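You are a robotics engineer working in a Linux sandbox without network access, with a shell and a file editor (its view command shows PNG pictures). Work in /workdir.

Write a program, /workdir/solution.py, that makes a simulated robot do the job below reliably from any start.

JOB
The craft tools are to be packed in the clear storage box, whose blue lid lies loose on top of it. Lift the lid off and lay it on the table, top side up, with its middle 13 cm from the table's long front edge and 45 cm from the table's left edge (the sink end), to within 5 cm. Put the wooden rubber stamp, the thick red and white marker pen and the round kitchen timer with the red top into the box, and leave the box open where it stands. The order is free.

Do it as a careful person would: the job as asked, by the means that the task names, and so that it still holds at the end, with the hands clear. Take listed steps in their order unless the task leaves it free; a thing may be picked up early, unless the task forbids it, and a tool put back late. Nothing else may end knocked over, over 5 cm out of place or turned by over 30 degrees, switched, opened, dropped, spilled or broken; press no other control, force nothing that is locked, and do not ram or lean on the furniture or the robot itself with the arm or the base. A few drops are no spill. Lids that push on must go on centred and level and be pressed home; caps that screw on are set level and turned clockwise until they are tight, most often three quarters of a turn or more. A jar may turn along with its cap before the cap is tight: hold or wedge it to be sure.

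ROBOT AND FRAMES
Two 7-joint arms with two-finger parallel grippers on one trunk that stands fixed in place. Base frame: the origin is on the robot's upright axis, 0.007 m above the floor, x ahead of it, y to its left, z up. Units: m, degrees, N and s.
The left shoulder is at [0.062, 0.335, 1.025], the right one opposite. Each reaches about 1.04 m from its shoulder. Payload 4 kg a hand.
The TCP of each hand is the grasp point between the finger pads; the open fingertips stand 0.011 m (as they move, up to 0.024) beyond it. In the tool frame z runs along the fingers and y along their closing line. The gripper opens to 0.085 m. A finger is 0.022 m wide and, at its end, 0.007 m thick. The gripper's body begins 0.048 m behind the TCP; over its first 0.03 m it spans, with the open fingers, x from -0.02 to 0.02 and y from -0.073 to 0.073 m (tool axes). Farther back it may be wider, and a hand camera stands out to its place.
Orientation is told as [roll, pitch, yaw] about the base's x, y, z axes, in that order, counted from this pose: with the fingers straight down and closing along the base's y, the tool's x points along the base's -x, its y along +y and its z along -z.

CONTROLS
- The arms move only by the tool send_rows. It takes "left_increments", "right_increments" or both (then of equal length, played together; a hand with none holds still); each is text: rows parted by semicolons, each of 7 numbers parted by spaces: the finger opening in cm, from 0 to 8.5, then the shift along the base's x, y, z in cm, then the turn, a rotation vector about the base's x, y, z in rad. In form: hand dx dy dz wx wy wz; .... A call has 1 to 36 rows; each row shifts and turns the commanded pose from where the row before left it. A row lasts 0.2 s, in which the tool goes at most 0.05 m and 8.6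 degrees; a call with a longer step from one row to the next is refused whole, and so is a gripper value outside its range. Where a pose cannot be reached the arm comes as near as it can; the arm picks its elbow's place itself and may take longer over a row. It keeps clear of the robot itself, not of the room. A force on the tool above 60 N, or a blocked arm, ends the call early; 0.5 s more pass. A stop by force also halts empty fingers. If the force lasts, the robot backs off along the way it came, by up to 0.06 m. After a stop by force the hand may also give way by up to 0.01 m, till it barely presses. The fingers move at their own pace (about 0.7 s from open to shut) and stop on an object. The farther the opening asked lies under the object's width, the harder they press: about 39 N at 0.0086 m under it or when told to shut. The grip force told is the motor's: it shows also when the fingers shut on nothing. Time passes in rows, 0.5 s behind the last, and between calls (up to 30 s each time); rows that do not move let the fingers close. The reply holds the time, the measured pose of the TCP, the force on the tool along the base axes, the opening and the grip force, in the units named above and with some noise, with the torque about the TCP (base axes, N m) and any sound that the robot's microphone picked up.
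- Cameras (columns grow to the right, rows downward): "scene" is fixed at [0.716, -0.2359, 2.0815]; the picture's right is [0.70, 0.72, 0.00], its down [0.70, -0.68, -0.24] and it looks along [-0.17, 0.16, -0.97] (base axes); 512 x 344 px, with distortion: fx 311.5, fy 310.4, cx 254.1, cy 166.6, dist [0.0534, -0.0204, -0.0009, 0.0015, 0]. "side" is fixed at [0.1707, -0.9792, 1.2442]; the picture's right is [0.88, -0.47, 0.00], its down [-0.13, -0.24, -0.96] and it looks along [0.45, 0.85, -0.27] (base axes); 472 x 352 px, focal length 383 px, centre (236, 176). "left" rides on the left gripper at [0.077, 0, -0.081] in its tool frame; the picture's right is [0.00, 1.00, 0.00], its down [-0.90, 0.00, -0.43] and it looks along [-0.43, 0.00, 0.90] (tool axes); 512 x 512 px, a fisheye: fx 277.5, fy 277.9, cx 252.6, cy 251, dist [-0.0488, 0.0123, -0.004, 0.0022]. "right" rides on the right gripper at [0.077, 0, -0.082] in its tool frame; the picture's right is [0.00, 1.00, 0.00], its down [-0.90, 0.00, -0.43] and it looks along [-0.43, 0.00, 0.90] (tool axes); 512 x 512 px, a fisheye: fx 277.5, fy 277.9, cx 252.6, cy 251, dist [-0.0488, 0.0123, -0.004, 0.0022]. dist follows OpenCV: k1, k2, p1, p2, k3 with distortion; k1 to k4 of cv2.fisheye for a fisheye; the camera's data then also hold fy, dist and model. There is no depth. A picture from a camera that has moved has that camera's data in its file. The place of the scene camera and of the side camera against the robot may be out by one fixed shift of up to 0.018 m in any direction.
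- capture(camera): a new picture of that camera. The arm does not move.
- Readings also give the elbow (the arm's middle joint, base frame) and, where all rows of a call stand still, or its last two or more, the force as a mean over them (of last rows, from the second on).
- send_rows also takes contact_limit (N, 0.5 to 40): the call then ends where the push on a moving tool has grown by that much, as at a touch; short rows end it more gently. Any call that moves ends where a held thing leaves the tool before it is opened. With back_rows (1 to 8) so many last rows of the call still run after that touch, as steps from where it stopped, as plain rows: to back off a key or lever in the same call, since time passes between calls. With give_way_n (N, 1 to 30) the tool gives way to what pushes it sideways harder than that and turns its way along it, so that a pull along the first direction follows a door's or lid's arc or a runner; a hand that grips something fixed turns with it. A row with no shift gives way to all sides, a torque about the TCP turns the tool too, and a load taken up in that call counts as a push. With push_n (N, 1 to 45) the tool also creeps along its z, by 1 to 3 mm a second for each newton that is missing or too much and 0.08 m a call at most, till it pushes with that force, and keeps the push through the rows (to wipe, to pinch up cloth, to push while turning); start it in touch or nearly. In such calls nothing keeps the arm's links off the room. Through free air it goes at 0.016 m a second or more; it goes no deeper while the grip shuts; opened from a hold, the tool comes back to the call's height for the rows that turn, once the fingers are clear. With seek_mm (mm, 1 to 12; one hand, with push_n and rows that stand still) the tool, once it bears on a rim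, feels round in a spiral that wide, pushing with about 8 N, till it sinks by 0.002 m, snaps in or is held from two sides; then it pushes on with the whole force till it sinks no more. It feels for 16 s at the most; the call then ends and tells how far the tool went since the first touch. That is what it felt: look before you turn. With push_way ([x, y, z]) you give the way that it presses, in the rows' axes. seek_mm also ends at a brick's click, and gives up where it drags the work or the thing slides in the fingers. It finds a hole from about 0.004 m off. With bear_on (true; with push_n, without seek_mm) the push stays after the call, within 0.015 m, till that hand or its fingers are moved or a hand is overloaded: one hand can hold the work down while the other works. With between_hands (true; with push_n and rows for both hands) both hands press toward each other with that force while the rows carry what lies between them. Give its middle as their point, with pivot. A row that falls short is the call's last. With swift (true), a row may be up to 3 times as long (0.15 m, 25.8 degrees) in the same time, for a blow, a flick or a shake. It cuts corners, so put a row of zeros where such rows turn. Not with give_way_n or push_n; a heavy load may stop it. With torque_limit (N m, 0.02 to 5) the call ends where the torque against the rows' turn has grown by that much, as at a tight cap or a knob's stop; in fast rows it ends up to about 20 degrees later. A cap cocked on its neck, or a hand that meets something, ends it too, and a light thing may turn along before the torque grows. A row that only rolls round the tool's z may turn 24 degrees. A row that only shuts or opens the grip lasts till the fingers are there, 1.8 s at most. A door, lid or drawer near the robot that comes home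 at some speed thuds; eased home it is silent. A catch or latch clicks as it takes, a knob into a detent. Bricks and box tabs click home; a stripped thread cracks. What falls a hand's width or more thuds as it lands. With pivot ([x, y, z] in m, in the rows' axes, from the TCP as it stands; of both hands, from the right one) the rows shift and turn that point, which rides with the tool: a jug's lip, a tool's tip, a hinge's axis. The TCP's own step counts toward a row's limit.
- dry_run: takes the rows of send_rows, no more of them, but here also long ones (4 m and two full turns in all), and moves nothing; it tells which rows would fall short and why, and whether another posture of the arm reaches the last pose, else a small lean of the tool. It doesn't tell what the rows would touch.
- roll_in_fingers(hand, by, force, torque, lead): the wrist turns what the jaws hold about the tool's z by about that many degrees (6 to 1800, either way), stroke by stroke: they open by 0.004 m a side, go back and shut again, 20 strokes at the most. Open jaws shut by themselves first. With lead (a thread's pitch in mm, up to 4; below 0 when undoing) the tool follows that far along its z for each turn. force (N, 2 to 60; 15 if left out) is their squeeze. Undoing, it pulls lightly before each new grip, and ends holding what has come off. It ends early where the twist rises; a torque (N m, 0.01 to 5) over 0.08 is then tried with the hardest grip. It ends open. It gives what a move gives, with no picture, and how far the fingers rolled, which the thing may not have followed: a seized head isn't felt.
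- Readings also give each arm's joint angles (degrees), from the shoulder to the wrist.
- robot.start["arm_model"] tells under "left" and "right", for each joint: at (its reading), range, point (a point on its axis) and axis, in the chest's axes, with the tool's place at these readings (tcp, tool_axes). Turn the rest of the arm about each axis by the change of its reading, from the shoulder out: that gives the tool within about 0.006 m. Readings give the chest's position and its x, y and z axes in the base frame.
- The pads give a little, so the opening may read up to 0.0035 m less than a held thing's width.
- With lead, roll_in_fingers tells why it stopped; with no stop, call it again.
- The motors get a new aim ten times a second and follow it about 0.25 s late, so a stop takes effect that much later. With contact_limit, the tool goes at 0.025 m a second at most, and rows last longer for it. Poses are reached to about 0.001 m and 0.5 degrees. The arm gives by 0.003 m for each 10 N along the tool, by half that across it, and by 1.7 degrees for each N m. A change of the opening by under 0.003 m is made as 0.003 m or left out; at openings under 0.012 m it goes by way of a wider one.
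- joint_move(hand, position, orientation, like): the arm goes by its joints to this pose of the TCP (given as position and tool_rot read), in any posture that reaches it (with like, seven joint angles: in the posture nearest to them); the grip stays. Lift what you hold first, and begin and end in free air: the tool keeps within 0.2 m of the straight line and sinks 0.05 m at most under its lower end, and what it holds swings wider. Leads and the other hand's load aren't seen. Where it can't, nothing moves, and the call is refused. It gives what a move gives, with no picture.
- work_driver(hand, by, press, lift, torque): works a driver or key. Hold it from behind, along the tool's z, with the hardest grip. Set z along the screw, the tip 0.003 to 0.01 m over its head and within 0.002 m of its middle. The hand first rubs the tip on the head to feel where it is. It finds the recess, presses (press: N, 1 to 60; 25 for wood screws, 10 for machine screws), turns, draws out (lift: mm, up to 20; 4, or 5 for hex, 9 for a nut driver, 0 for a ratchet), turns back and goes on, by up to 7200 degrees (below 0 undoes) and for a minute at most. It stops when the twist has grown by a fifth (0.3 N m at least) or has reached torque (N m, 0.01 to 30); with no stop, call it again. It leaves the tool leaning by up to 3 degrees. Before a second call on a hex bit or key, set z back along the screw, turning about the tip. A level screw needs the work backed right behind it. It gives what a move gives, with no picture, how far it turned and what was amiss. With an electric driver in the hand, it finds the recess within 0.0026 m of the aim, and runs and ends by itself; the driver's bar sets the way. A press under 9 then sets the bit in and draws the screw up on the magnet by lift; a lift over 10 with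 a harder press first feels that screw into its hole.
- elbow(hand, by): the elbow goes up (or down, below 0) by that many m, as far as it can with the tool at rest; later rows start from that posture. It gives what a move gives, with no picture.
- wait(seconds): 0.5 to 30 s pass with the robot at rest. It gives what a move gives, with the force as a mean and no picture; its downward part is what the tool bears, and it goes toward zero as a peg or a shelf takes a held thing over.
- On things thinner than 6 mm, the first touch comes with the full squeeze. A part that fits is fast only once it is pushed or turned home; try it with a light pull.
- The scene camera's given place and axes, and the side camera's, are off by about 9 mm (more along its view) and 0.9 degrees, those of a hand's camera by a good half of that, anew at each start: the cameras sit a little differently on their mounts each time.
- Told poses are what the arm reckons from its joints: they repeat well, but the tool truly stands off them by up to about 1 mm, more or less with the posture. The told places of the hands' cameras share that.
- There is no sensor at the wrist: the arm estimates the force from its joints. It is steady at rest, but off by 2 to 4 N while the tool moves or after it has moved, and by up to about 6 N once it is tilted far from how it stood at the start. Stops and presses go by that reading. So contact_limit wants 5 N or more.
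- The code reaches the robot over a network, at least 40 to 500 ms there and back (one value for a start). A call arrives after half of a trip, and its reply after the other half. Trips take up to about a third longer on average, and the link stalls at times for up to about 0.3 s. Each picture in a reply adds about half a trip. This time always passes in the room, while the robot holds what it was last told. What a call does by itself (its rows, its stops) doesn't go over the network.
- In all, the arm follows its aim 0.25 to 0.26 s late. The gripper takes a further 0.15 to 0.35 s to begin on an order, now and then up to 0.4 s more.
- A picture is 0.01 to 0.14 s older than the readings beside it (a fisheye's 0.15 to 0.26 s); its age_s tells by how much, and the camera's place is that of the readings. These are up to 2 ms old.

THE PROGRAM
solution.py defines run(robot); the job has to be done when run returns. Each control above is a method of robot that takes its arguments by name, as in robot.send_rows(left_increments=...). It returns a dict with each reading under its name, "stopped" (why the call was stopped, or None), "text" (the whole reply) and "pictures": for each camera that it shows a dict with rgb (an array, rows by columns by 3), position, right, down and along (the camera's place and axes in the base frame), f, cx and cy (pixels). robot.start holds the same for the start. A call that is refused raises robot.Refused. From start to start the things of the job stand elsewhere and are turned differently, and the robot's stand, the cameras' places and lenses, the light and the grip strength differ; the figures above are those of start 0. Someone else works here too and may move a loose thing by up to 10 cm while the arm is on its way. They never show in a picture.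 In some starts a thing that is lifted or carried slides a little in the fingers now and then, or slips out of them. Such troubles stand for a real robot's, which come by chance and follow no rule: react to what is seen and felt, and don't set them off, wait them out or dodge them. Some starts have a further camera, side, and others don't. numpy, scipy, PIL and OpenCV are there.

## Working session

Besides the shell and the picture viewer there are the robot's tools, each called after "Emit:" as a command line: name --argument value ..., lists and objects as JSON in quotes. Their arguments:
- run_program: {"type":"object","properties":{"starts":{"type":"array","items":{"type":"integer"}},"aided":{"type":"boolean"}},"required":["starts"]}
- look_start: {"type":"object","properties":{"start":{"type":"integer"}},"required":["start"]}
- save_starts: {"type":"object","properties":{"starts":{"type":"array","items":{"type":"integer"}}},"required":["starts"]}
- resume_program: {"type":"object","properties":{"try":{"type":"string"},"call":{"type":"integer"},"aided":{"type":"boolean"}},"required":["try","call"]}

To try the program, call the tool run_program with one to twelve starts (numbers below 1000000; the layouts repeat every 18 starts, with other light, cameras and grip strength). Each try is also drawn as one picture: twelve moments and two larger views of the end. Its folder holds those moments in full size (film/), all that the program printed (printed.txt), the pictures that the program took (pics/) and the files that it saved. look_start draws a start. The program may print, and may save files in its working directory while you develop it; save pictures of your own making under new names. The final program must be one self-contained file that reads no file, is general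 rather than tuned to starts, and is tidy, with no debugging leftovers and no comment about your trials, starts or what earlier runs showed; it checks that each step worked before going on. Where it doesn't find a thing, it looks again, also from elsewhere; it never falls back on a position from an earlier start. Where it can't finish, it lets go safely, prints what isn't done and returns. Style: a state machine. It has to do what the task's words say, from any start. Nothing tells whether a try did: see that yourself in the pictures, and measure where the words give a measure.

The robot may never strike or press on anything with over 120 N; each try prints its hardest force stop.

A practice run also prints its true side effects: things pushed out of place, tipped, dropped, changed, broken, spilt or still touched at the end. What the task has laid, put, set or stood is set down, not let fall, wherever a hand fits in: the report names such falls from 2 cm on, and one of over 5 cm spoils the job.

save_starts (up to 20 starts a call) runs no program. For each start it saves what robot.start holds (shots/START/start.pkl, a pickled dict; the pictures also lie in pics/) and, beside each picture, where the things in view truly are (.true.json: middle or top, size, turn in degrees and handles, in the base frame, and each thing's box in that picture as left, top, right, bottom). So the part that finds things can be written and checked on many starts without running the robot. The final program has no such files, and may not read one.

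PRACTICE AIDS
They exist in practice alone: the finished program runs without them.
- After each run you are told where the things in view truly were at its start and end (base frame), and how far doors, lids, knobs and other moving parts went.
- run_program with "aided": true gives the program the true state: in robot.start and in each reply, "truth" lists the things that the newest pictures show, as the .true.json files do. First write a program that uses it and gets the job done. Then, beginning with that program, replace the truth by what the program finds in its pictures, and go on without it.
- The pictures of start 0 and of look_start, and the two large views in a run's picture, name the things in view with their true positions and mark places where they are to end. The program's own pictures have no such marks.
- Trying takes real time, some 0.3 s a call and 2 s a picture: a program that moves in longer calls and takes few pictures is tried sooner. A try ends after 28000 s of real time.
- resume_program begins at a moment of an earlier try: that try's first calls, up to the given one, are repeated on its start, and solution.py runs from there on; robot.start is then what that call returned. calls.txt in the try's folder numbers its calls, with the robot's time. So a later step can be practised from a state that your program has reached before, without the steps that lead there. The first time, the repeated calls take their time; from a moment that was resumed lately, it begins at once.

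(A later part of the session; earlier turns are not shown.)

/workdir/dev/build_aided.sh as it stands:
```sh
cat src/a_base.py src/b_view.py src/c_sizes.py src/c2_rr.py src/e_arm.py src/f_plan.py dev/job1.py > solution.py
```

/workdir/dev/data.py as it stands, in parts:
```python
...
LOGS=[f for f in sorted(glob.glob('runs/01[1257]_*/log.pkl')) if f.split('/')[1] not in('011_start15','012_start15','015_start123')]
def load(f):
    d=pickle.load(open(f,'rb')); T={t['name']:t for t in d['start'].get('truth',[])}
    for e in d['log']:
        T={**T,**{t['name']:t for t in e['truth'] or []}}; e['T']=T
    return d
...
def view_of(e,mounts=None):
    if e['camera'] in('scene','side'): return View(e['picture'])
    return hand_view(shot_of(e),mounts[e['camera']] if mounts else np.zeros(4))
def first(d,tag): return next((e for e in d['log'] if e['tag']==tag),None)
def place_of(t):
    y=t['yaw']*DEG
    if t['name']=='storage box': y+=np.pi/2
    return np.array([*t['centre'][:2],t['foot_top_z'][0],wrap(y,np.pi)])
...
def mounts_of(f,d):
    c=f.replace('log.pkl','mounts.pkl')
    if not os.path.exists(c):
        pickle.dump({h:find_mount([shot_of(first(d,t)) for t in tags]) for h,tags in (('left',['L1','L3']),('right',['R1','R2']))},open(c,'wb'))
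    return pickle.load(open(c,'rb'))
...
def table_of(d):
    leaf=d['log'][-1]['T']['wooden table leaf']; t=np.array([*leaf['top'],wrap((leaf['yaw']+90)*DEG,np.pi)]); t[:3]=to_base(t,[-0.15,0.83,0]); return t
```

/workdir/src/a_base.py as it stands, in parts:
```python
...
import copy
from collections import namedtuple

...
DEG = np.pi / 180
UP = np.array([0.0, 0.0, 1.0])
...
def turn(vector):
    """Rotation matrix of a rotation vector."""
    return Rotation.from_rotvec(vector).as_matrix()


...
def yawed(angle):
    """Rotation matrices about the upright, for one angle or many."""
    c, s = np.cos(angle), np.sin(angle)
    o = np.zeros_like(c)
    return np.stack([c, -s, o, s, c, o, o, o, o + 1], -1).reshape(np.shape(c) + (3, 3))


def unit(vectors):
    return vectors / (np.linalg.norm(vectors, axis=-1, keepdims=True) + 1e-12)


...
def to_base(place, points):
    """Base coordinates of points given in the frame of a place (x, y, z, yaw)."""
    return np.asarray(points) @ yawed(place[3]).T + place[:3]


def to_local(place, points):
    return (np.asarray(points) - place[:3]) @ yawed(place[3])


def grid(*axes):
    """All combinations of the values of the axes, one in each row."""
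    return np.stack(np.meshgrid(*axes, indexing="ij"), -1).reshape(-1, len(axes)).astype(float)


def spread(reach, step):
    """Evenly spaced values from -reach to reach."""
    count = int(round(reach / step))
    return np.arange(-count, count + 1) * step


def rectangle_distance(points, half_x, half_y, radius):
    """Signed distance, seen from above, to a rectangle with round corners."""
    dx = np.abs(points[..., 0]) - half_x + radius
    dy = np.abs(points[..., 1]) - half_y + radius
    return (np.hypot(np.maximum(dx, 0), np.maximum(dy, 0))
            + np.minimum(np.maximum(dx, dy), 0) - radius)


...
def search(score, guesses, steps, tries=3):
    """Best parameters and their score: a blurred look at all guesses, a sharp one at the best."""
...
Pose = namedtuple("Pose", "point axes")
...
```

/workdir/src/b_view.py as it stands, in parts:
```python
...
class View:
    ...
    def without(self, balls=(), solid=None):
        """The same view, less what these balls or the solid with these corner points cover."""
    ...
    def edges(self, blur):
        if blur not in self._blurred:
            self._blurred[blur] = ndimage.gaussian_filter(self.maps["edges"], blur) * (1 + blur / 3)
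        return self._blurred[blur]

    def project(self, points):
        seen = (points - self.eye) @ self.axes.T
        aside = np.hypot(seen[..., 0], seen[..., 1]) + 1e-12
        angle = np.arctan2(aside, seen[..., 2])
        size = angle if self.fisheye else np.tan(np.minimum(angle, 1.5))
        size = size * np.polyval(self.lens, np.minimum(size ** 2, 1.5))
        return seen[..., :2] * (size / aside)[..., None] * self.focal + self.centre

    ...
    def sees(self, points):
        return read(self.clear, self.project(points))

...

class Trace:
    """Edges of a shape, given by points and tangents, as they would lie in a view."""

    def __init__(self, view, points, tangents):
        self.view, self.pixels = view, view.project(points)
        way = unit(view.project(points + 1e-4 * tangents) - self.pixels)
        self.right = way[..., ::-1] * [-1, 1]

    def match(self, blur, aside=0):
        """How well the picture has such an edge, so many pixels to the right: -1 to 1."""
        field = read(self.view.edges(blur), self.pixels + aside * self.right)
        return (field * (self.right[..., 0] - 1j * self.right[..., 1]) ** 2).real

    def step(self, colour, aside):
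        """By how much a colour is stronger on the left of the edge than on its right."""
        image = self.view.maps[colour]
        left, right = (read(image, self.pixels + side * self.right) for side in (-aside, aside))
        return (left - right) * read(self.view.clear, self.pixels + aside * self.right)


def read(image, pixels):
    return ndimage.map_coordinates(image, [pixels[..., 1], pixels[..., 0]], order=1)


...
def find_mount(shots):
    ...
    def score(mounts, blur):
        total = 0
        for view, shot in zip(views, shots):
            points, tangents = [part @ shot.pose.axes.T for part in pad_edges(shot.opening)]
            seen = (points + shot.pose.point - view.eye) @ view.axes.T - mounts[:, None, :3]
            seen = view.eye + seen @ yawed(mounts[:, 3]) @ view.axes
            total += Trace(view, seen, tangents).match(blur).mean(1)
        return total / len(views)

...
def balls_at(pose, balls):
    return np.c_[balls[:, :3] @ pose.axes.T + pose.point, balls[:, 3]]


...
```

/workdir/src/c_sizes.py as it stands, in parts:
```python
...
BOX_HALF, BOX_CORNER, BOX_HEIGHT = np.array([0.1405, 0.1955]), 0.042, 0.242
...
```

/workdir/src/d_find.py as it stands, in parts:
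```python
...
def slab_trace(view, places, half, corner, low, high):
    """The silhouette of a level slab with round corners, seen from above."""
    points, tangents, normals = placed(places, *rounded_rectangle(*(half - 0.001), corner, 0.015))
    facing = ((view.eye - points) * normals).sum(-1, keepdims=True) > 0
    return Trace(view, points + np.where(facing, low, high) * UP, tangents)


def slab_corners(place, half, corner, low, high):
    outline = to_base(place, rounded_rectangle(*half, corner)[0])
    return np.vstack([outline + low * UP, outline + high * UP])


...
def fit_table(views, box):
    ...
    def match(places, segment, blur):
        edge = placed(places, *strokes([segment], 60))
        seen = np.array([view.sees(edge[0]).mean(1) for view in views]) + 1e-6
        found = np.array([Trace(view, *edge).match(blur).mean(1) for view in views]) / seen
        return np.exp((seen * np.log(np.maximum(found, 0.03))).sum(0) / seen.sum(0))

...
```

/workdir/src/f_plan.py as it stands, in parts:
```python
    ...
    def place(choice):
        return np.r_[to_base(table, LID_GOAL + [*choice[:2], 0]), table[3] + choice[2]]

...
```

View /tmp/m.png

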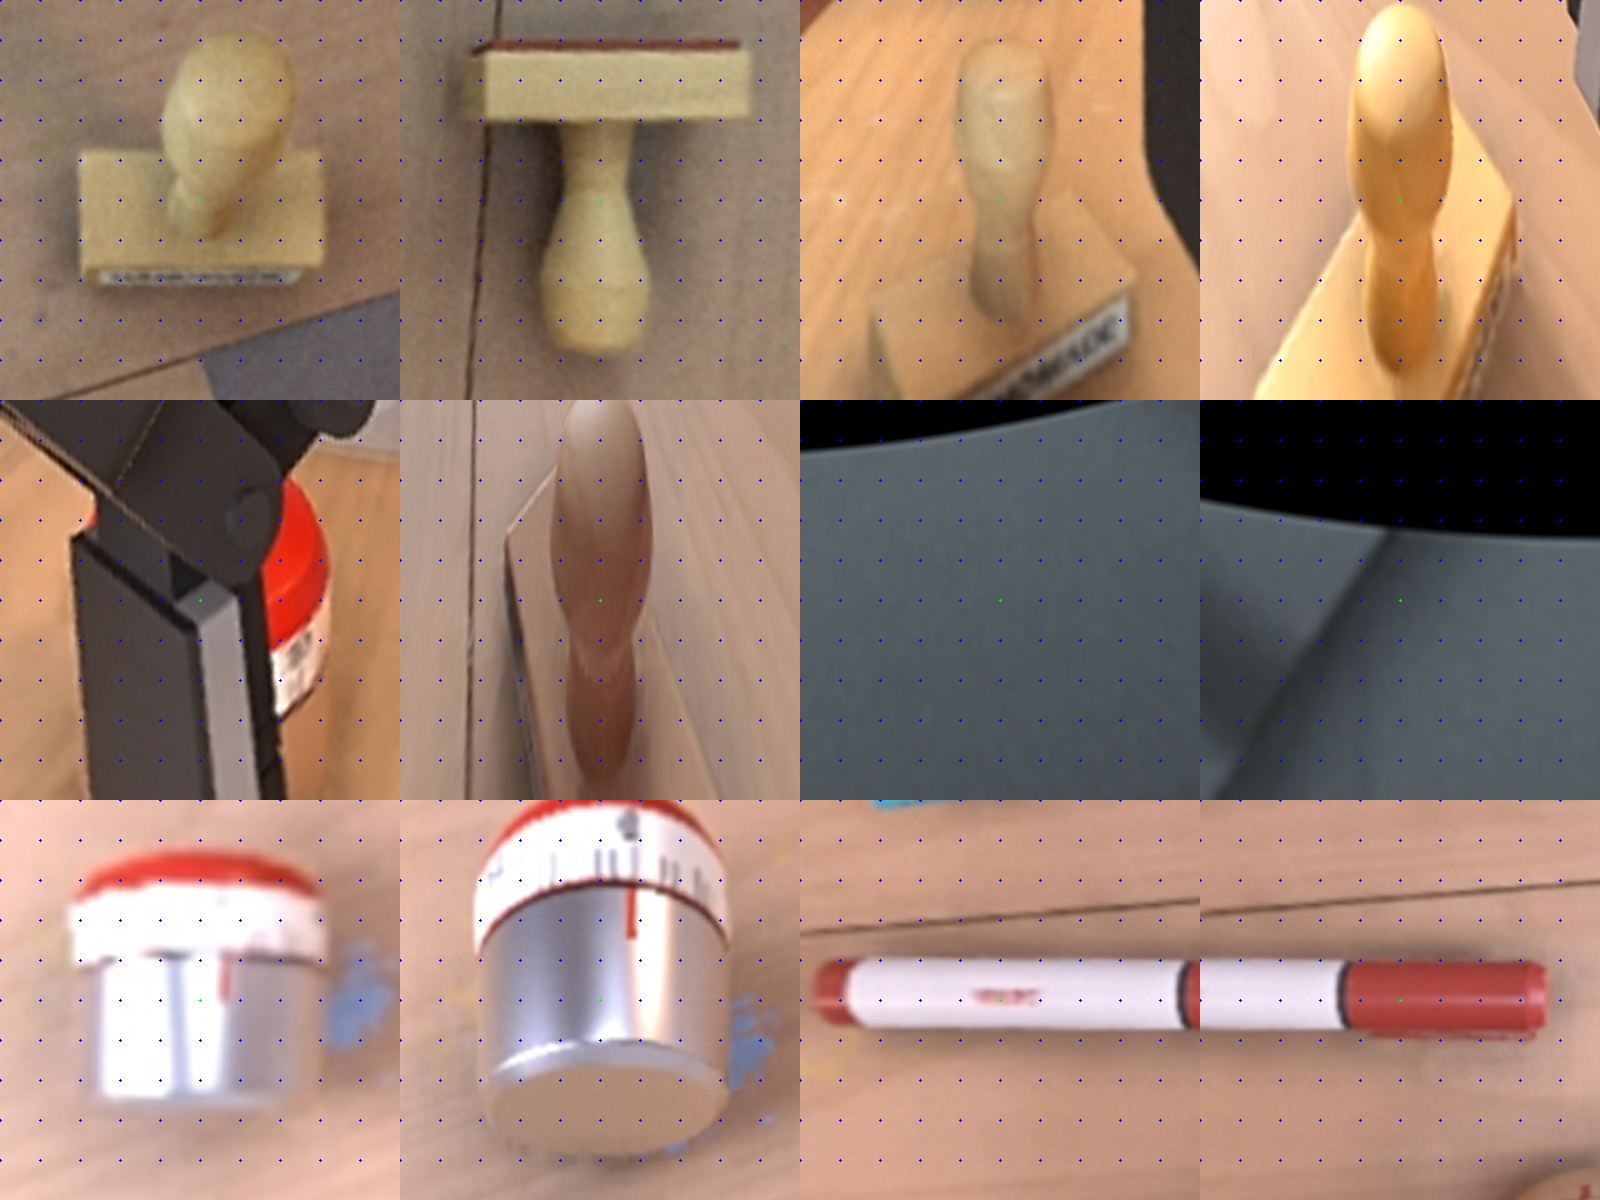

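```bash
cd /workdir && python - <<'EOF'
s=open('src/b_view.py').read()
a=s.index('class Trace'); b=s.index('    def match(')
s=s[:a].rstrip('\n')+'''

    def trace(self, points, tangents):
        pixels = self.project(points)
        return Trace(self, pixels, self.project(points + 1e-4 * tangents) - pixels)


class Trace:
    """The edges of a shape as they would lie in a view: pixels, and the way along each."""

    def __init__(self, view, pixels, ways):
        self.view, self.pixels = view, pixels
        self.right = unit(ways)[..., ::-1] * [-1, 1]

'''+s[b:]
s=s.replace("Trace(view, seen, tangents)","view.trace(seen, tangents)")
open('src/b_view.py','w').write(s)
s=open('src/d_find.py').read()
s=s.replace("Trace(view, points +","view.trace(points +").replace("Trace(view, *edge)","view.trace(*edge)")
open('src/d_find.py','w').write(s)
EOF
cat > src/c3_tools.py <<'EOF'
Part = namedtuple("Part", "points red")
Rest = namedtuple("Rest", "parts balls grip width tip_height any_way")


def turned_part(profile, red=False):
    """A round part, from its heights and radii in millimetres."""
    ring = yawed(np.arange(0, 360, 12) * DEG)[..., 0]
    return Part(np.vstack([height * UP + radius * ring for height, radius in profile]) / 1000, red)


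def resting(shape, tilt, grip, width, tip_height, roll=0):
    """One way in which a shape can stand or lie, and where on its axis it is then gripped."""
    parts, balls = shape
    axes = turn([0, tilt * DEG, 0]) @ yawed(roll * DEG)
    lowest = min((part.points @ axes[2]).min() for part in parts)
    pose = Pose(-np.r_[grip * axes[:2, 2], lowest], axes)
    return Rest([Part(part.points @ axes.T + pose.point, part.red) for part in parts],
                balls_at(pose, np.array(balls) / 1000), pose.point + grip * axes[:, 2],
                width, tip_height, any_way=tilt % 180 == 0)


# Each shape stands along z: its convex parts, and balls (in millimetres) that cover it.
MARKER = ([turned_part([(0, 7.5), (7, 8)], red=True),
           turned_part([(7, 8.5), (84, 8.5)]),
           turned_part([(85, 9), (135, 9)], red=True)],
          [(0, 0, height, 12) for height in np.linspace(9, 126, 9)])
TIMER = ([turned_part([(0, 27), (4, 31), (35, 31)]),
          turned_part([(36, 31.5), (50, 31.5)]),
          turned_part([(50, 31), (53, 30), (58, 26), (62, 18)], red=True)],
         [(0, 0, 20, 36), (0, 0, 38, 34)])
STAMP = ([Part(grid([-31, 31], [-15, 15], [4, 20]) / 1000, False),
          Part(grid([-31, 31], [-15, 15], [19.5, 20]) / 1000, False),
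          turned_part([(20, 9), (36, 7.5)]),
          turned_part([(38, 8), (52, 12), (62, 13.5), (70, 12), (76, 8), (78, 3)])],
         [(-18, 0, 11, 21), (18, 0, 11, 21), (0, 0, 40, 13), (0, 0, 64, 15)])

# The tools in the order of packing, each with its usual rest first.
RESTS = {
    "marker pen": [resting(MARKER, 90, 0.068, 0.018, 0.002)],
    "kitchen timer": [resting(TIMER, 0, 0.022, 0.062, 0.006),
                      resting(TIMER, 50, 0.022, 0.062, 0.008),
                      resting(TIMER, 90, 0.022, 0.062, 0.008),
                      resting(TIMER, 135, 0.024, 0.062, 0.012),
                      resting(TIMER, 180, 0.018, 0.062, 0.022)],
    "rubber stamp": [resting(STAMP, 0, 0.062, 0.027, 0.032),
                     resting(STAMP, 92, 0.013, 0.062, 0.003, roll=90),
                     resting(STAMP, 90, 0.013, 0.030, 0.008),
                     resting(STAMP, 114, 0.013, 0.030, 0.008)],
}


class Thing(namedtuple("Thing", "name rest place fit")):
    """A tool at a place; fit tells how well the pictures bear that out."""

    def balls(self):
        return balls_at(Pose(self.place[:3], yawed(self.place[3])), self.rest.balls)


EOF
cat > src/d2_things.py <<'EOF'
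# ------------------------------------------------------- finding the tools

def silhouette(view, rest, place):
    """Pixels on the visible outlines of the parts, the way along each, and which are red."""
    parts = [(to_base(place, part.points), part.red) for part in rest.parts]
    parts.sort(key=lambda part: np.linalg.norm(part[0].mean(0) - view.eye))
    found, nearer = [], []
    for points, red in parts:
        hull = cv2.convexHull(view.project(points).astype(np.float32), clockwise=True)[:, 0]
        sides = np.roll(hull, -1, 0) - hull
        lengths = np.linalg.norm(sides, axis=1) + 1e-9
        ends = np.cumsum(lengths)
        count = int(ends[-1] * np.linalg.norm(points[0] - view.eye) / view.focal[0] / 0.006) + 1
        marks = (np.arange(count) + 0.5) * ends[-1] / count
        side = np.searchsorted(ends, marks)
        pixels = hull[side] + sides[side] * (1 - (ends[side] - marks) / lengths[side])[:, None]
        shown = np.ones(count, bool)
        for corners, outward in nearer:
            shown &= ((pixels[:, None] - corners) * outward).sum(-1).max(1) > 1
        found.append(np.c_[pixels, sides[side], np.full(count, red)][shown])
        nearer.append((hull, unit(sides)[:, ::-1] * [-1, 1]))
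    found = np.vstack(found)
    return found[:, :2], found[:, 2:4], found[:, 4] > 0


def likeness(views, rest, places, blur):
    """For many places near each other, how well the views show a tool that rests there."""
    total, weight = np.zeros((2, len(places)))
    for yaw in np.unique(places[:, 3]):
        rows = places[:, 3] == yaw
        for view in views:
            pixels, ways, red = silhouette(view, rest, places[rows].mean(0))
            shifts = view.project(places[rows, :3] + 0.03 * UP)
            trace = Trace(view, pixels + (shifts - shifts.mean(0))[:, None], ways)
            value = trace.match(blur).mean(1)
            stray = read(view.maps["red"], trace.pixels - 3 * trace.right)[:, ~red]
            if any(part.red for part in rest.parts):
                value = (value + trace.step("red", 2 + blur)[:, red].sum(1) / max(red.sum(), 12)) / 2
            total[rows] += value - stray.sum(1) / len(red) / 2
            weight[rows] += read(view.clear, trace.pixels).mean(1)
    return total / np.maximum(weight, 0.4 + 0.4 * len(views))


def fit_thing(views, name, spot, reach, rests):
    """The tool as it fits best within reach of a spot."""
    things = []
    for rest in rests:
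        size = np.linalg.norm(rest.balls[:, :2], axis=1).max()
        turn_step = 0 if size < 0.001 else min(0.008 / size, 15 * DEG)
        yaws = np.arange(0, np.pi * (2 - rest.any_way), turn_step) if turn_step else [0]
        places = np.r_[spot, 0] + grid(spread(reach, 0.005), spread(reach, 0.005), [0], yaws)
        fit = search(partial(likeness, views, rest), places, [0.002, 0.002, 0, turn_step / 3], tries=2)
        things.append(Thing(name, rest, *fit))
    return max(things, key=lambda thing: thing.fit)


def busy_spots(views, points, count):
    """Those of the points at which the views have most edges that run all ways."""
    total, weight = 0, 0
    for view in views:
        busy = ndimage.gaussian_filter(np.abs(view.edges(1.5)) ** 2, 8) - np.abs(
            ndimage.gaussian_filter(view.edges(1.5) * np.abs(view.edges(1.5)), 8))
        total += np.sqrt(np.maximum(read(busy * view.clear, view.project(points + 0.025 * UP)), 0))
        weight += view.sees(points + 0.025 * UP)
    values, spots = total / np.maximum(weight, 0.4 + 0.4 * len(views)), []
    while len(spots) < count and values.max() > 0:
        spots.append(points[values.argmax()])
        values[np.linalg.norm(points - spots[-1], axis=1) < 0.045] = 0
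    return spots


EOF
sed -i 's/^from collections import namedtuple/from collections import namedtuple\nfrom functools import partial/' src/a_base.py
cat >> dev/data.py <<'EOF'
def box_solid(box): return np.vstack([slab_corners(box,BOX_HALF,BOX_CORNER,BOX_HEIGHT,BOX_HEIGHT),slab_corners(box,BOX_HALF-.03,BOX_CORNER,0,0)])
EOF
cat > dev/t_spots.py <<'EOF'
exec(open('dev/data.py').read())
ims=[]
for f in LOGS:
    d=load(f); m=mounts_of(f,d); tb=table_of(d); T=first(d,'B2')['T']; box=place_of(T['storage box'])
    vs=[view_of(first(d,t),m).without(solid=box_solid(box)) for t in('B2','R2','R1')]
    pts=to_base(tb,grid(np.arange(0.01,0.30,0.006),np.arange(-1.64,-0.9,0.006),[0])); pts=pts[rectangle_distance(to_local(box,pts),*BOX_HALF,0)>0]
    t0=time.time(); sp=np.array(busy_spots(vs,pts,16)); t1=time.time(); out=[]
    for n in RESTS:
        ds=np.abs(sp[:,:2]-T[n]['centre'][:2]).max(1); k=np.argmax(ds<0.035) if ds.min()<0.035 else ds.argmin(); out.append('%s #%d %.0f'%(n[:3],k,ds[k]*1000))
    print(f[9:-8],out,round(t1-t0,2))
EOF
python dev/t_spots.py
```

```text
start0 ['mar #11 20', 'kit #0 26', 'rub #1 24'] 0.21
start14 ['mar #3 43', 'kit #4 14', 'rub #0 35'] 0.2
start16 ['mar #10 57', 'kit #1 30', 'rub #0 21'] 0.21
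start1 ['mar #2 64', 'kit #1 14', 'rub #0 25'] 0.18
start2 ['mar #13 50', 'kit #4 20', 'rub #1 14'] 0.19
start3 ['mar #1 39', 'kit #0 14', 'rub #2 13'] 0.17
start4 ['mar #6 57', 'kit #5 21', 'rub #2 20'] 0.2
start5 ['mar #4 70', 'kit #2 33', 'rub #0 22'] 0.22
start24 ['mar #8 55', 'kit #0 31', 'rub #2 13'] 0.22
start25 ['mar #14 53', 'kit #1 35', 'rub #3 8'] 0.22
start26 ['mar #15 22', 'kit #1 5', 'rub #0 32'] 0.21
start27 ['mar #15 25', 'kit #1 24', 'rub #0 5'] 0.2
start28 ['mar #12 34', 'kit #3 24', 'rub #1 21'] 0.19
start29 ['mar #5 72', 'kit #2 23', 'rub #0 29'] 0.16
start30 ['mar #15 34', 'kit #1 10', 'rub #3 27'] 0.19
start31 ['mar #13 14', 'kit #3 16', 'rub #0 12'] 0.18
start35 ['mar #5 27', 'kit #2 12', 'rub #1 14'] 0.19
start123 ['mar #10 21', 'kit #1 33', 'rub #2 18'] 0.17
start15 ['mar #5 63', 'kit #0 27', 'rub #1 25'] 0.17
start22 ['mar #10 46', 'kit #2 24', 'rub #0 28'] 0.17
```

```bash
cd /workdir && ls src dev && wc -l src/*.py && cat src/a_base.py src/b_view.py
```

```text
dev:
ba.py
build_aided.sh
cam.py
data.py
e1.py
e2.py
e3.py
e4.py
e5.py
job1.py
k1.py
mont.py
moved.py
ortho.py
slip.py
t_col.py
t_lid.py
t_lid2.py
t_mount.py
t_mount2.py
t_mount3.py
t_mount4.py
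t_prof.py
t_shape.py
t_spots.py
t_tab.py
xlib.py

src:
a_base.py
b_view.py
c2_rr.py
c3_tools.py
c_sizes.py
d2_things.py
d_find.py
e_arm.py
f_plan.py
  193 src/a_base.py
  171 src/b_view.py
   15 src/c2_rr.py
   58 src/c3_tools.py
   18 src/c_sizes.py
   71 src/d2_things.py
   70 src/d_find.py
  116 src/e_arm.py
  194 src/f_plan.py
  906 total
"""Packs the stamp, the marker and the timer into the storage box.

The left hand takes the lid by its overhanging end and lays it on the table;
the right hand then sets the three tools down in the box, one at a time.
Everything is found by fitting known shapes to the pictures of the hand
cameras.  Lengths are in metres, angles in radians, places in the base frame.
"""
import copy
from collections import namedtuple
from functools import partial

import cv2
import numpy as np
from scipy import ndimage
from scipy.spatial.transform import Rotation

DEG = np.pi / 180
UP = np.array([0.0, 0.0, 1.0])


class Setback(Exception):
    """A step did not work out as planned."""


# ---------------------------------------------------------------- geometry

def turn(vector):
    """Rotation matrix of a rotation vector."""
    return Rotation.from_rotvec(vector).as_matrix()


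def turn_between(start, end):
    """Rotation vector that leads from one orientation to another."""
    return Rotation.from_matrix(end @ start.T).as_rotvec()


def yawed(angle):
    """Rotation matrices about the upright, for one angle or many."""
    c, s = np.cos(angle), np.sin(angle)
    o = np.zeros_like(c)
    return np.stack([c, -s, o, s, c, o, o, o, o + 1], -1).reshape(np.shape(c) + (3, 3))


def unit(vectors):
    return vectors / (np.linalg.norm(vectors, axis=-1, keepdims=True) + 1e-12)


def wrap(angle, period=2 * np.pi):
    return (angle + period / 2) % period - period / 2


def to_base(place, points):
    """Base coordinates of points given in the frame of a place (x, y, z, yaw)."""
    return np.asarray(points) @ yawed(place[3]).T + place[:3]


def to_local(place, points):
    return (np.asarray(points) - place[:3]) @ yawed(place[3])


def grid(*axes):
    """All combinations of the values of the axes, one in each row."""
    return np.stack(np.meshgrid(*axes, indexing="ij"), -1).reshape(-1, len(axes)).astype(float)


def spread(reach, step):
    """Evenly spaced values from -reach to reach."""
    count = int(round(reach / step))
    return np.arange(-count, count + 1) * step


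def rectangle_distance(points, half_x, half_y, radius):
    """Signed distance, seen from above, to a rectangle with round corners."""
    dx = np.abs(points[..., 0]) - half_x + radius
    dy = np.abs(points[..., 1]) - half_y + radius
    return (np.hypot(np.maximum(dx, 0), np.maximum(dy, 0))
            + np.minimum(np.maximum(dx, dy), 0) - radius)


def climb(score, start, steps, halvings=4):
    """Pattern search for the best parameters; score rates many rows at once."""
    best, steps = np.array(start, float), np.array(steps, float)
    moves = grid(*[(0, -1, 1) if step else (0,) for step in steps])
    moves = moves[np.abs(moves).sum(1) <= 3]
    for _ in range(halvings + 1):
        for _ in range(8):
            values = score(best + moves * steps)
            best = best + moves[values.argmax()] * steps
            if values.argmax() == 0:
                break
        steps /= 2
    return best, float(values.max())


def search(score, guesses, steps, tries=3):
    """Best parameters and their score: a blurred look at all guesses, a sharp one at the best."""
    parts = np.array_split(guesses, len(guesses) // 2000 + 1)
    values = np.concatenate([score(part, 2.5) for part in parts])
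    fits = []
    for _ in range(tries):
        guess = guesses[values.argmax()]
        values[(np.abs(guesses - guess) <= 3 * np.array(steps)).all(1)] = -np.inf
        rough, _ = climb(lambda rows: score(rows, 1.5), guess, steps, 0)
        fits.append(climb(lambda rows: score(rows, 0), rough, np.divide(steps, 2), 2))
    return max(fits, key=lambda fit: fit[1])


# ------------------------------------------------------- the robot's build

Pose = namedtuple("Pose", "point axes")

FINGERS_DOWN = np.diag([-1.0, 1.0, -1.0])
SIDE = {"left": 1, "right": -1}
SHOULDER = {hand: np.array([0.06, 0.33 * side, 1.025]) for hand, side in SIDE.items()}
UPPER_ARM, FOREARM, HAND_LENGTH = 0.421, 0.314, 0.310
FULL_REACH = 0.712
WIDE_OPEN = 0.085


def tip_length(opening):
    """How far the fingertips stand beyond the TCP."""
    return np.interp(opening, [0, 0.02, 0.04, 0.06, 0.075, 0.085],
                     [0.024, 0.0237, 0.022, 0.0185, 0.0145, 0.011])


def finger_balls(opening):
    """Balls (x, y, z, radius in the tool frame) that cover fingers and palm."""
    tip, half = tip_length(opening), opening / 2
    balls = [(0, y, -0.070, 0.022) for y in (-0.022, 0, 0.022)]
    for side in (-1, 1):
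        balls += [(x, side * (half + 0.004), tip - back, 0.006)
                  for x in (-0.006, 0.006) for back in (0.004, 0.012, 0.020, 0.028)]
        balls += [(0, side * (half + 0.008), tip - 0.040, 0.015),
                  (0, side * (half + 0.020), tip - 0.058, 0.014),
                  (0, side * (half + 0.012) / 2, -0.055, 0.020),
                  (0, side * (half / 2 + 0.040), -0.068, 0.014),
                  (0, side * 0.052, -0.088, 0.018)]
    return np.array(balls + [(0, 0, -0.105, 0.044)])


def hand_balls(opening):
    """Balls that cover the whole hand, with its camera, up to the wrist."""
    camera = [(0.083, y, -0.094, 0.024) for y in (-0.008, 0.008)] + [(0.058, 0, -0.125, 0.024)]
    collar = [(0.052, y, -0.162, 0.022) for y in (-0.028, 0, 0.028)]
    wrist = [(0, 0, z, 0.045) for z in np.arange(-0.13, -0.28, -0.025)]
    joint = [(0, 0, -HAND_LENGTH, 0.06)]
    return np.vstack([finger_balls(opening), camera, collar, wrist, joint])


def wrist_of(pose):
    return pose.point - HAND_LENGTH * pose.axes[..., 2]


def downward(spin, tilt=0.0, sway=0.0):
    """Fingers down, the camera toward spin; tilt swings the fingers toward that side."""
    return yawed(spin) @ turn([sway, 0, 0]) @ turn([0, -tilt, 0]) @ np.diag([1.0, -1.0, -1.0])


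def level(heading, dip=0.0):
    """Fingers level, one above the other, with the camera on their left."""
    return yawed(heading) @ turn([0, dip, 0]) @ np.array([[0.0, 0, 1], [1, 0, 0], [0, 1, 0]])


def posture(hand, pose, wrist_back=False):
    """Joint angles that reach a pose with the elbow up."""
    wrist = wrist_of(pose) - SHOULDER[hand]
    bearing = np.arctan2(wrist[1], wrist[0])
    cosine = (wrist @ wrist - UPPER_ARM ** 2 - FOREARM ** 2) / (2 * UPPER_ARM * FOREARM)
    elbow = np.arccos(np.clip(cosine, -1, 1))
    lift = (np.arctan2(np.hypot(*wrist[:2]), wrist[2])
            - np.arctan2(FOREARM * np.sin(elbow), UPPER_ARM + FOREARM * np.cos(elbow)))
    rest = (yawed(bearing) @ turn([0, lift + elbow, 0])).T @ pose.axes @ yawed(np.pi)
    sign = -1 if wrist_back else 1
    twist = np.arctan2(sign * rest[1, 2], sign * rest[0, 2])
    bend = sign * np.arccos(np.clip(rest[2, 2], -1, 1))
    roll = np.arctan2(sign * rest[2, 1], -sign * rest[2, 0])
    side = SIDE[hand]
    return np.array([-side * bearing, lift, 0, elbow, side * twist, bend, side * roll])


def leaned_to_reach(hand, pose):
    """The pose (or many), leaning toward the shoulder as far as the arm needs to get there."""
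    line = pose.point - SHOULDER[hand]
    far = np.linalg.norm(line, axis=-1)
    reach = FULL_REACH - 0.1 * np.clip(pose.point[..., 2] - 0.95, 0, 0.3)
    allowed = np.arccos(np.clip(
        (far ** 2 + HAND_LENGTH ** 2 - reach ** 2) / (2 * far * HAND_LENGTH), -1, 1))
    fingers = pose.axes[..., 2]
    excess = np.arccos(np.clip((fingers * unit(line)).sum(-1), -1, 1)) - allowed
    lean = unit(np.cross(fingers, line)) * np.maximum(excess, 0)[..., None]
    return Pose(pose.point, turn(lean) @ pose.axes)


# ---------------------------------------------------------------- pictures

class View:
    """One picture, with its camera and with maps of its edges and colours."""

    def __init__(self, picture, mount=np.zeros(4)):
        told = np.array([picture["right"], picture["down"], picture["along"]], float)
        self.eye = np.array(picture["position"], float) + mount[:3] @ told
        self.axes = yawed(mount[3]).T @ told
        self.focal = np.array([picture["f"], picture.get("fy", picture["f"])])
        self.centre = np.array([picture["cx"], picture["cy"]])
        self.fisheye = picture.get("model") == "fisheye"
        dist = list(picture.get("dist", [0] * 5))
        self.lens = dist[::-1] + [1] if self.fisheye else [dist[4], dist[1], dist[0], 1]

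        self.rgb = np.asarray(picture["rgb"])
        rows, columns = self.rgb.shape[:2]
        self.pixels = np.stack(np.meshgrid(np.arange(columns), np.arange(rows)), -1)
        self.clear = np.zeros((rows, columns), np.float32)
        self.clear[2:-2, 2:-2] = 1
        if self.fisheye:
            self.clear *= np.linalg.norm((self.pixels - self.centre) / self.focal, axis=-1) < 1.03

        tone = np.log(cv2.GaussianBlur(self.rgb.astype(np.float32), (0, 0), 0.9) + 12)
        red, green, blue = tone.transpose(2, 0, 1)
        self.maps = {"edges": self._edge_field(tone),
                     "red": ramp(red - green, 0.33, 0.6),
                     "blue": ramp(blue - red, -0.05, 0.35) * ramp(blue - green, 0.0, 0.22)}
        self._hide(self.clear == 0)

    def _edge_field(self, tone):
        """Edge strength (0 to 1) and twice the edge normal's angle, as complex numbers."""
        slope = (cv2.Scharr(tone, -1, 1, 0) + 1j * cv2.Scharr(tone, -1, 0, 1)) / 32
        power = (np.abs(slope) ** 2).mean(-1)
        grain = max(4 * np.percentile(power[self.clear > 0], 40), 0.008 ** 2)
        return (slope ** 2).mean(-1) / (cv2.dilate(power, np.ones((5, 5))) + grain)

    def _hide(self, mask):
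        self.clear = self.clear * ~mask
        self.maps = {name: image * ~mask for name, image in self.maps.items()}
        self._blurred = {}

    def without(self, balls=(), solid=None):
        """The same view, less what these balls or the solid with these corner points cover."""
        mask = np.zeros(self.clear.shape, np.uint8)
        if solid is not None:
            hull = cv2.convexHull(self.project(solid).round().astype(np.int32))
            mask = cv2.dilate(cv2.fillConvexPoly(mask, hull, 1), np.ones((7, 7)))
        rays = self.rays(self.pixels) if len(balls) else None
        for ball in balls:
            line = ball[:3] - self.eye
            mask |= rays @ line > np.sqrt(max(line @ line - (ball[3] + 0.002) ** 2, 0))
        view = copy.copy(self)
        view._hide(mask > 0)
        return view

    def edges(self, blur):
        if blur not in self._blurred:
            self._blurred[blur] = ndimage.gaussian_filter(self.maps["edges"], blur) * (1 + blur / 3)
        return self._blurred[blur]

    def project(self, points):
        seen = (points - self.eye) @ self.axes.T
        aside = np.hypot(seen[..., 0], seen[..., 1]) + 1e-12
        angle = np.arctan2(aside, seen[..., 2])
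        size = angle if self.fisheye else np.tan(np.minimum(angle, 1.5))
        size = size * np.polyval(self.lens, np.minimum(size ** 2, 1.5))
        return seen[..., :2] * (size / aside)[..., None] * self.focal + self.centre

    def rays(self, pixels):
        offset = (np.asarray(pixels, float) - self.centre) / self.focal
        size = shown = np.linalg.norm(offset, axis=-1, keepdims=True) + 1e-12
        for _ in range(3):
            size = shown / np.polyval(self.lens, np.minimum(size ** 2, 1.5))
        angle = size if self.fisheye else np.arctan(size)
        return np.concatenate([offset / shown * np.sin(angle), np.cos(angle)], -1) @ self.axes

    def sees(self, points):
        return read(self.clear, self.project(points))

    def colour(self, name, points):
        """From 1 where the points have that colour to -1 where they have another; 0 if unseen."""
        pixels = self.project(points)
        return 2 * read(self.maps[name], pixels) - read(self.clear, pixels)

    def trace(self, points, tangents):
        pixels = self.project(points)
        return Trace(self, pixels, self.project(points + 1e-4 * tangents) - pixels)


class Trace:
    """The edges of a shape as they would lie in a view: pixels, and the way along each."""

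    def __init__(self, view, pixels, ways):
        self.view, self.pixels = view, pixels
        self.right = unit(ways)[..., ::-1] * [-1, 1]

    def match(self, blur, aside=0):
        """How well the picture has such an edge, so many pixels to the right: -1 to 1."""
        field = read(self.view.edges(blur), self.pixels + aside * self.right)
        return (field * (self.right[..., 0] - 1j * self.right[..., 1]) ** 2).real

    def step(self, colour, aside):
        """By how much a colour is stronger on the left of the edge than on its right."""
        image = self.view.maps[colour]
        left, right = (read(image, self.pixels + side * self.right) for side in (-aside, aside))
        return (left - right) * read(self.view.clear, self.pixels + aside * self.right)


def read(image, pixels):
    return ndimage.map_coordinates(image, [pixels[..., 1], pixels[..., 0]], order=1)


def ramp(values, low, high):
    return np.clip((values - low) / (high - low), 0, 1)


def strokes(segments, count):
    """Points and tangents along straight segments, given by their ends."""
    start, end = np.array(segments, float).transpose(1, 0, 2)[:, :, None]
    points = start + (end - start) * ((np.arange(count) + 0.5) / count)[:, None]
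    return points.reshape(-1, 3), np.repeat(unit(end - start)[:, 0], count, 0)


def placed(places, points, *directions):
    """Points and directions of a shape in the base frame, for each of many places."""
    axes = yawed(-places[:, 3])
    return [points @ axes + places[:, None, :3]] + [part @ axes for part in directions]


def pad_edges(opening):
    """Points and tangents on the edges of the finger pads that the hand's camera sees."""
    segments = []
    for side in (-1, 1):
        face, inner, outer = side * (opening / 2 + np.array([0, 0.0017, 0.007]))
        flank = [(0.011, inner, 0.0073), (0.011, outer, 0.0073),
                 (0.011, outer, -0.027), (0.011, inner, -0.027)]
        segments += zip(flank, flank[1:] + flank[:1])
        segments += [((0.008, face, 0.0095), (-0.008, face, 0.0095)),
                     ((-0.010, face, 0.0075), (-0.010, face, -0.020))]
    return strokes(segments, 8)


def find_mount(shots):
    """Shift and roll of a hand's camera on its mount, from where it sees its own fingers."""
    views = [View(shot.picture) for shot in shots]

    def score(mounts, blur):
        total = 0
        for view, shot in zip(views, shots):
            points, tangents = [part @ shot.pose.axes.T for part in pad_edges(shot.opening)]
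            seen = (points + shot.pose.point - view.eye) @ view.axes.T - mounts[:, None, :3]
            seen = view.eye + seen @ yawed(mounts[:, 3]) @ view.axes
            total += view.trace(seen, tangents).match(blur).mean(1)
        return total / len(views)

    mounts = grid(spread(0.014, 0.002), spread(0.014, 0.002), spread(0.024, 0.003), [0])
    return search(score, mounts, [0.001, 0.001, 0.0015, 0.01], tries=4)[0]


Shot = namedtuple("Shot", "picture pose opening")


def balls_at(pose, balls):
    return np.c_[balls[:, :3] @ pose.axes.T + pose.point, balls[:, 3]]


def hand_view(shot, mount):
    return View(shot.picture, mount).without(balls_at(shot.pose, finger_balls(shot.opening)))
```

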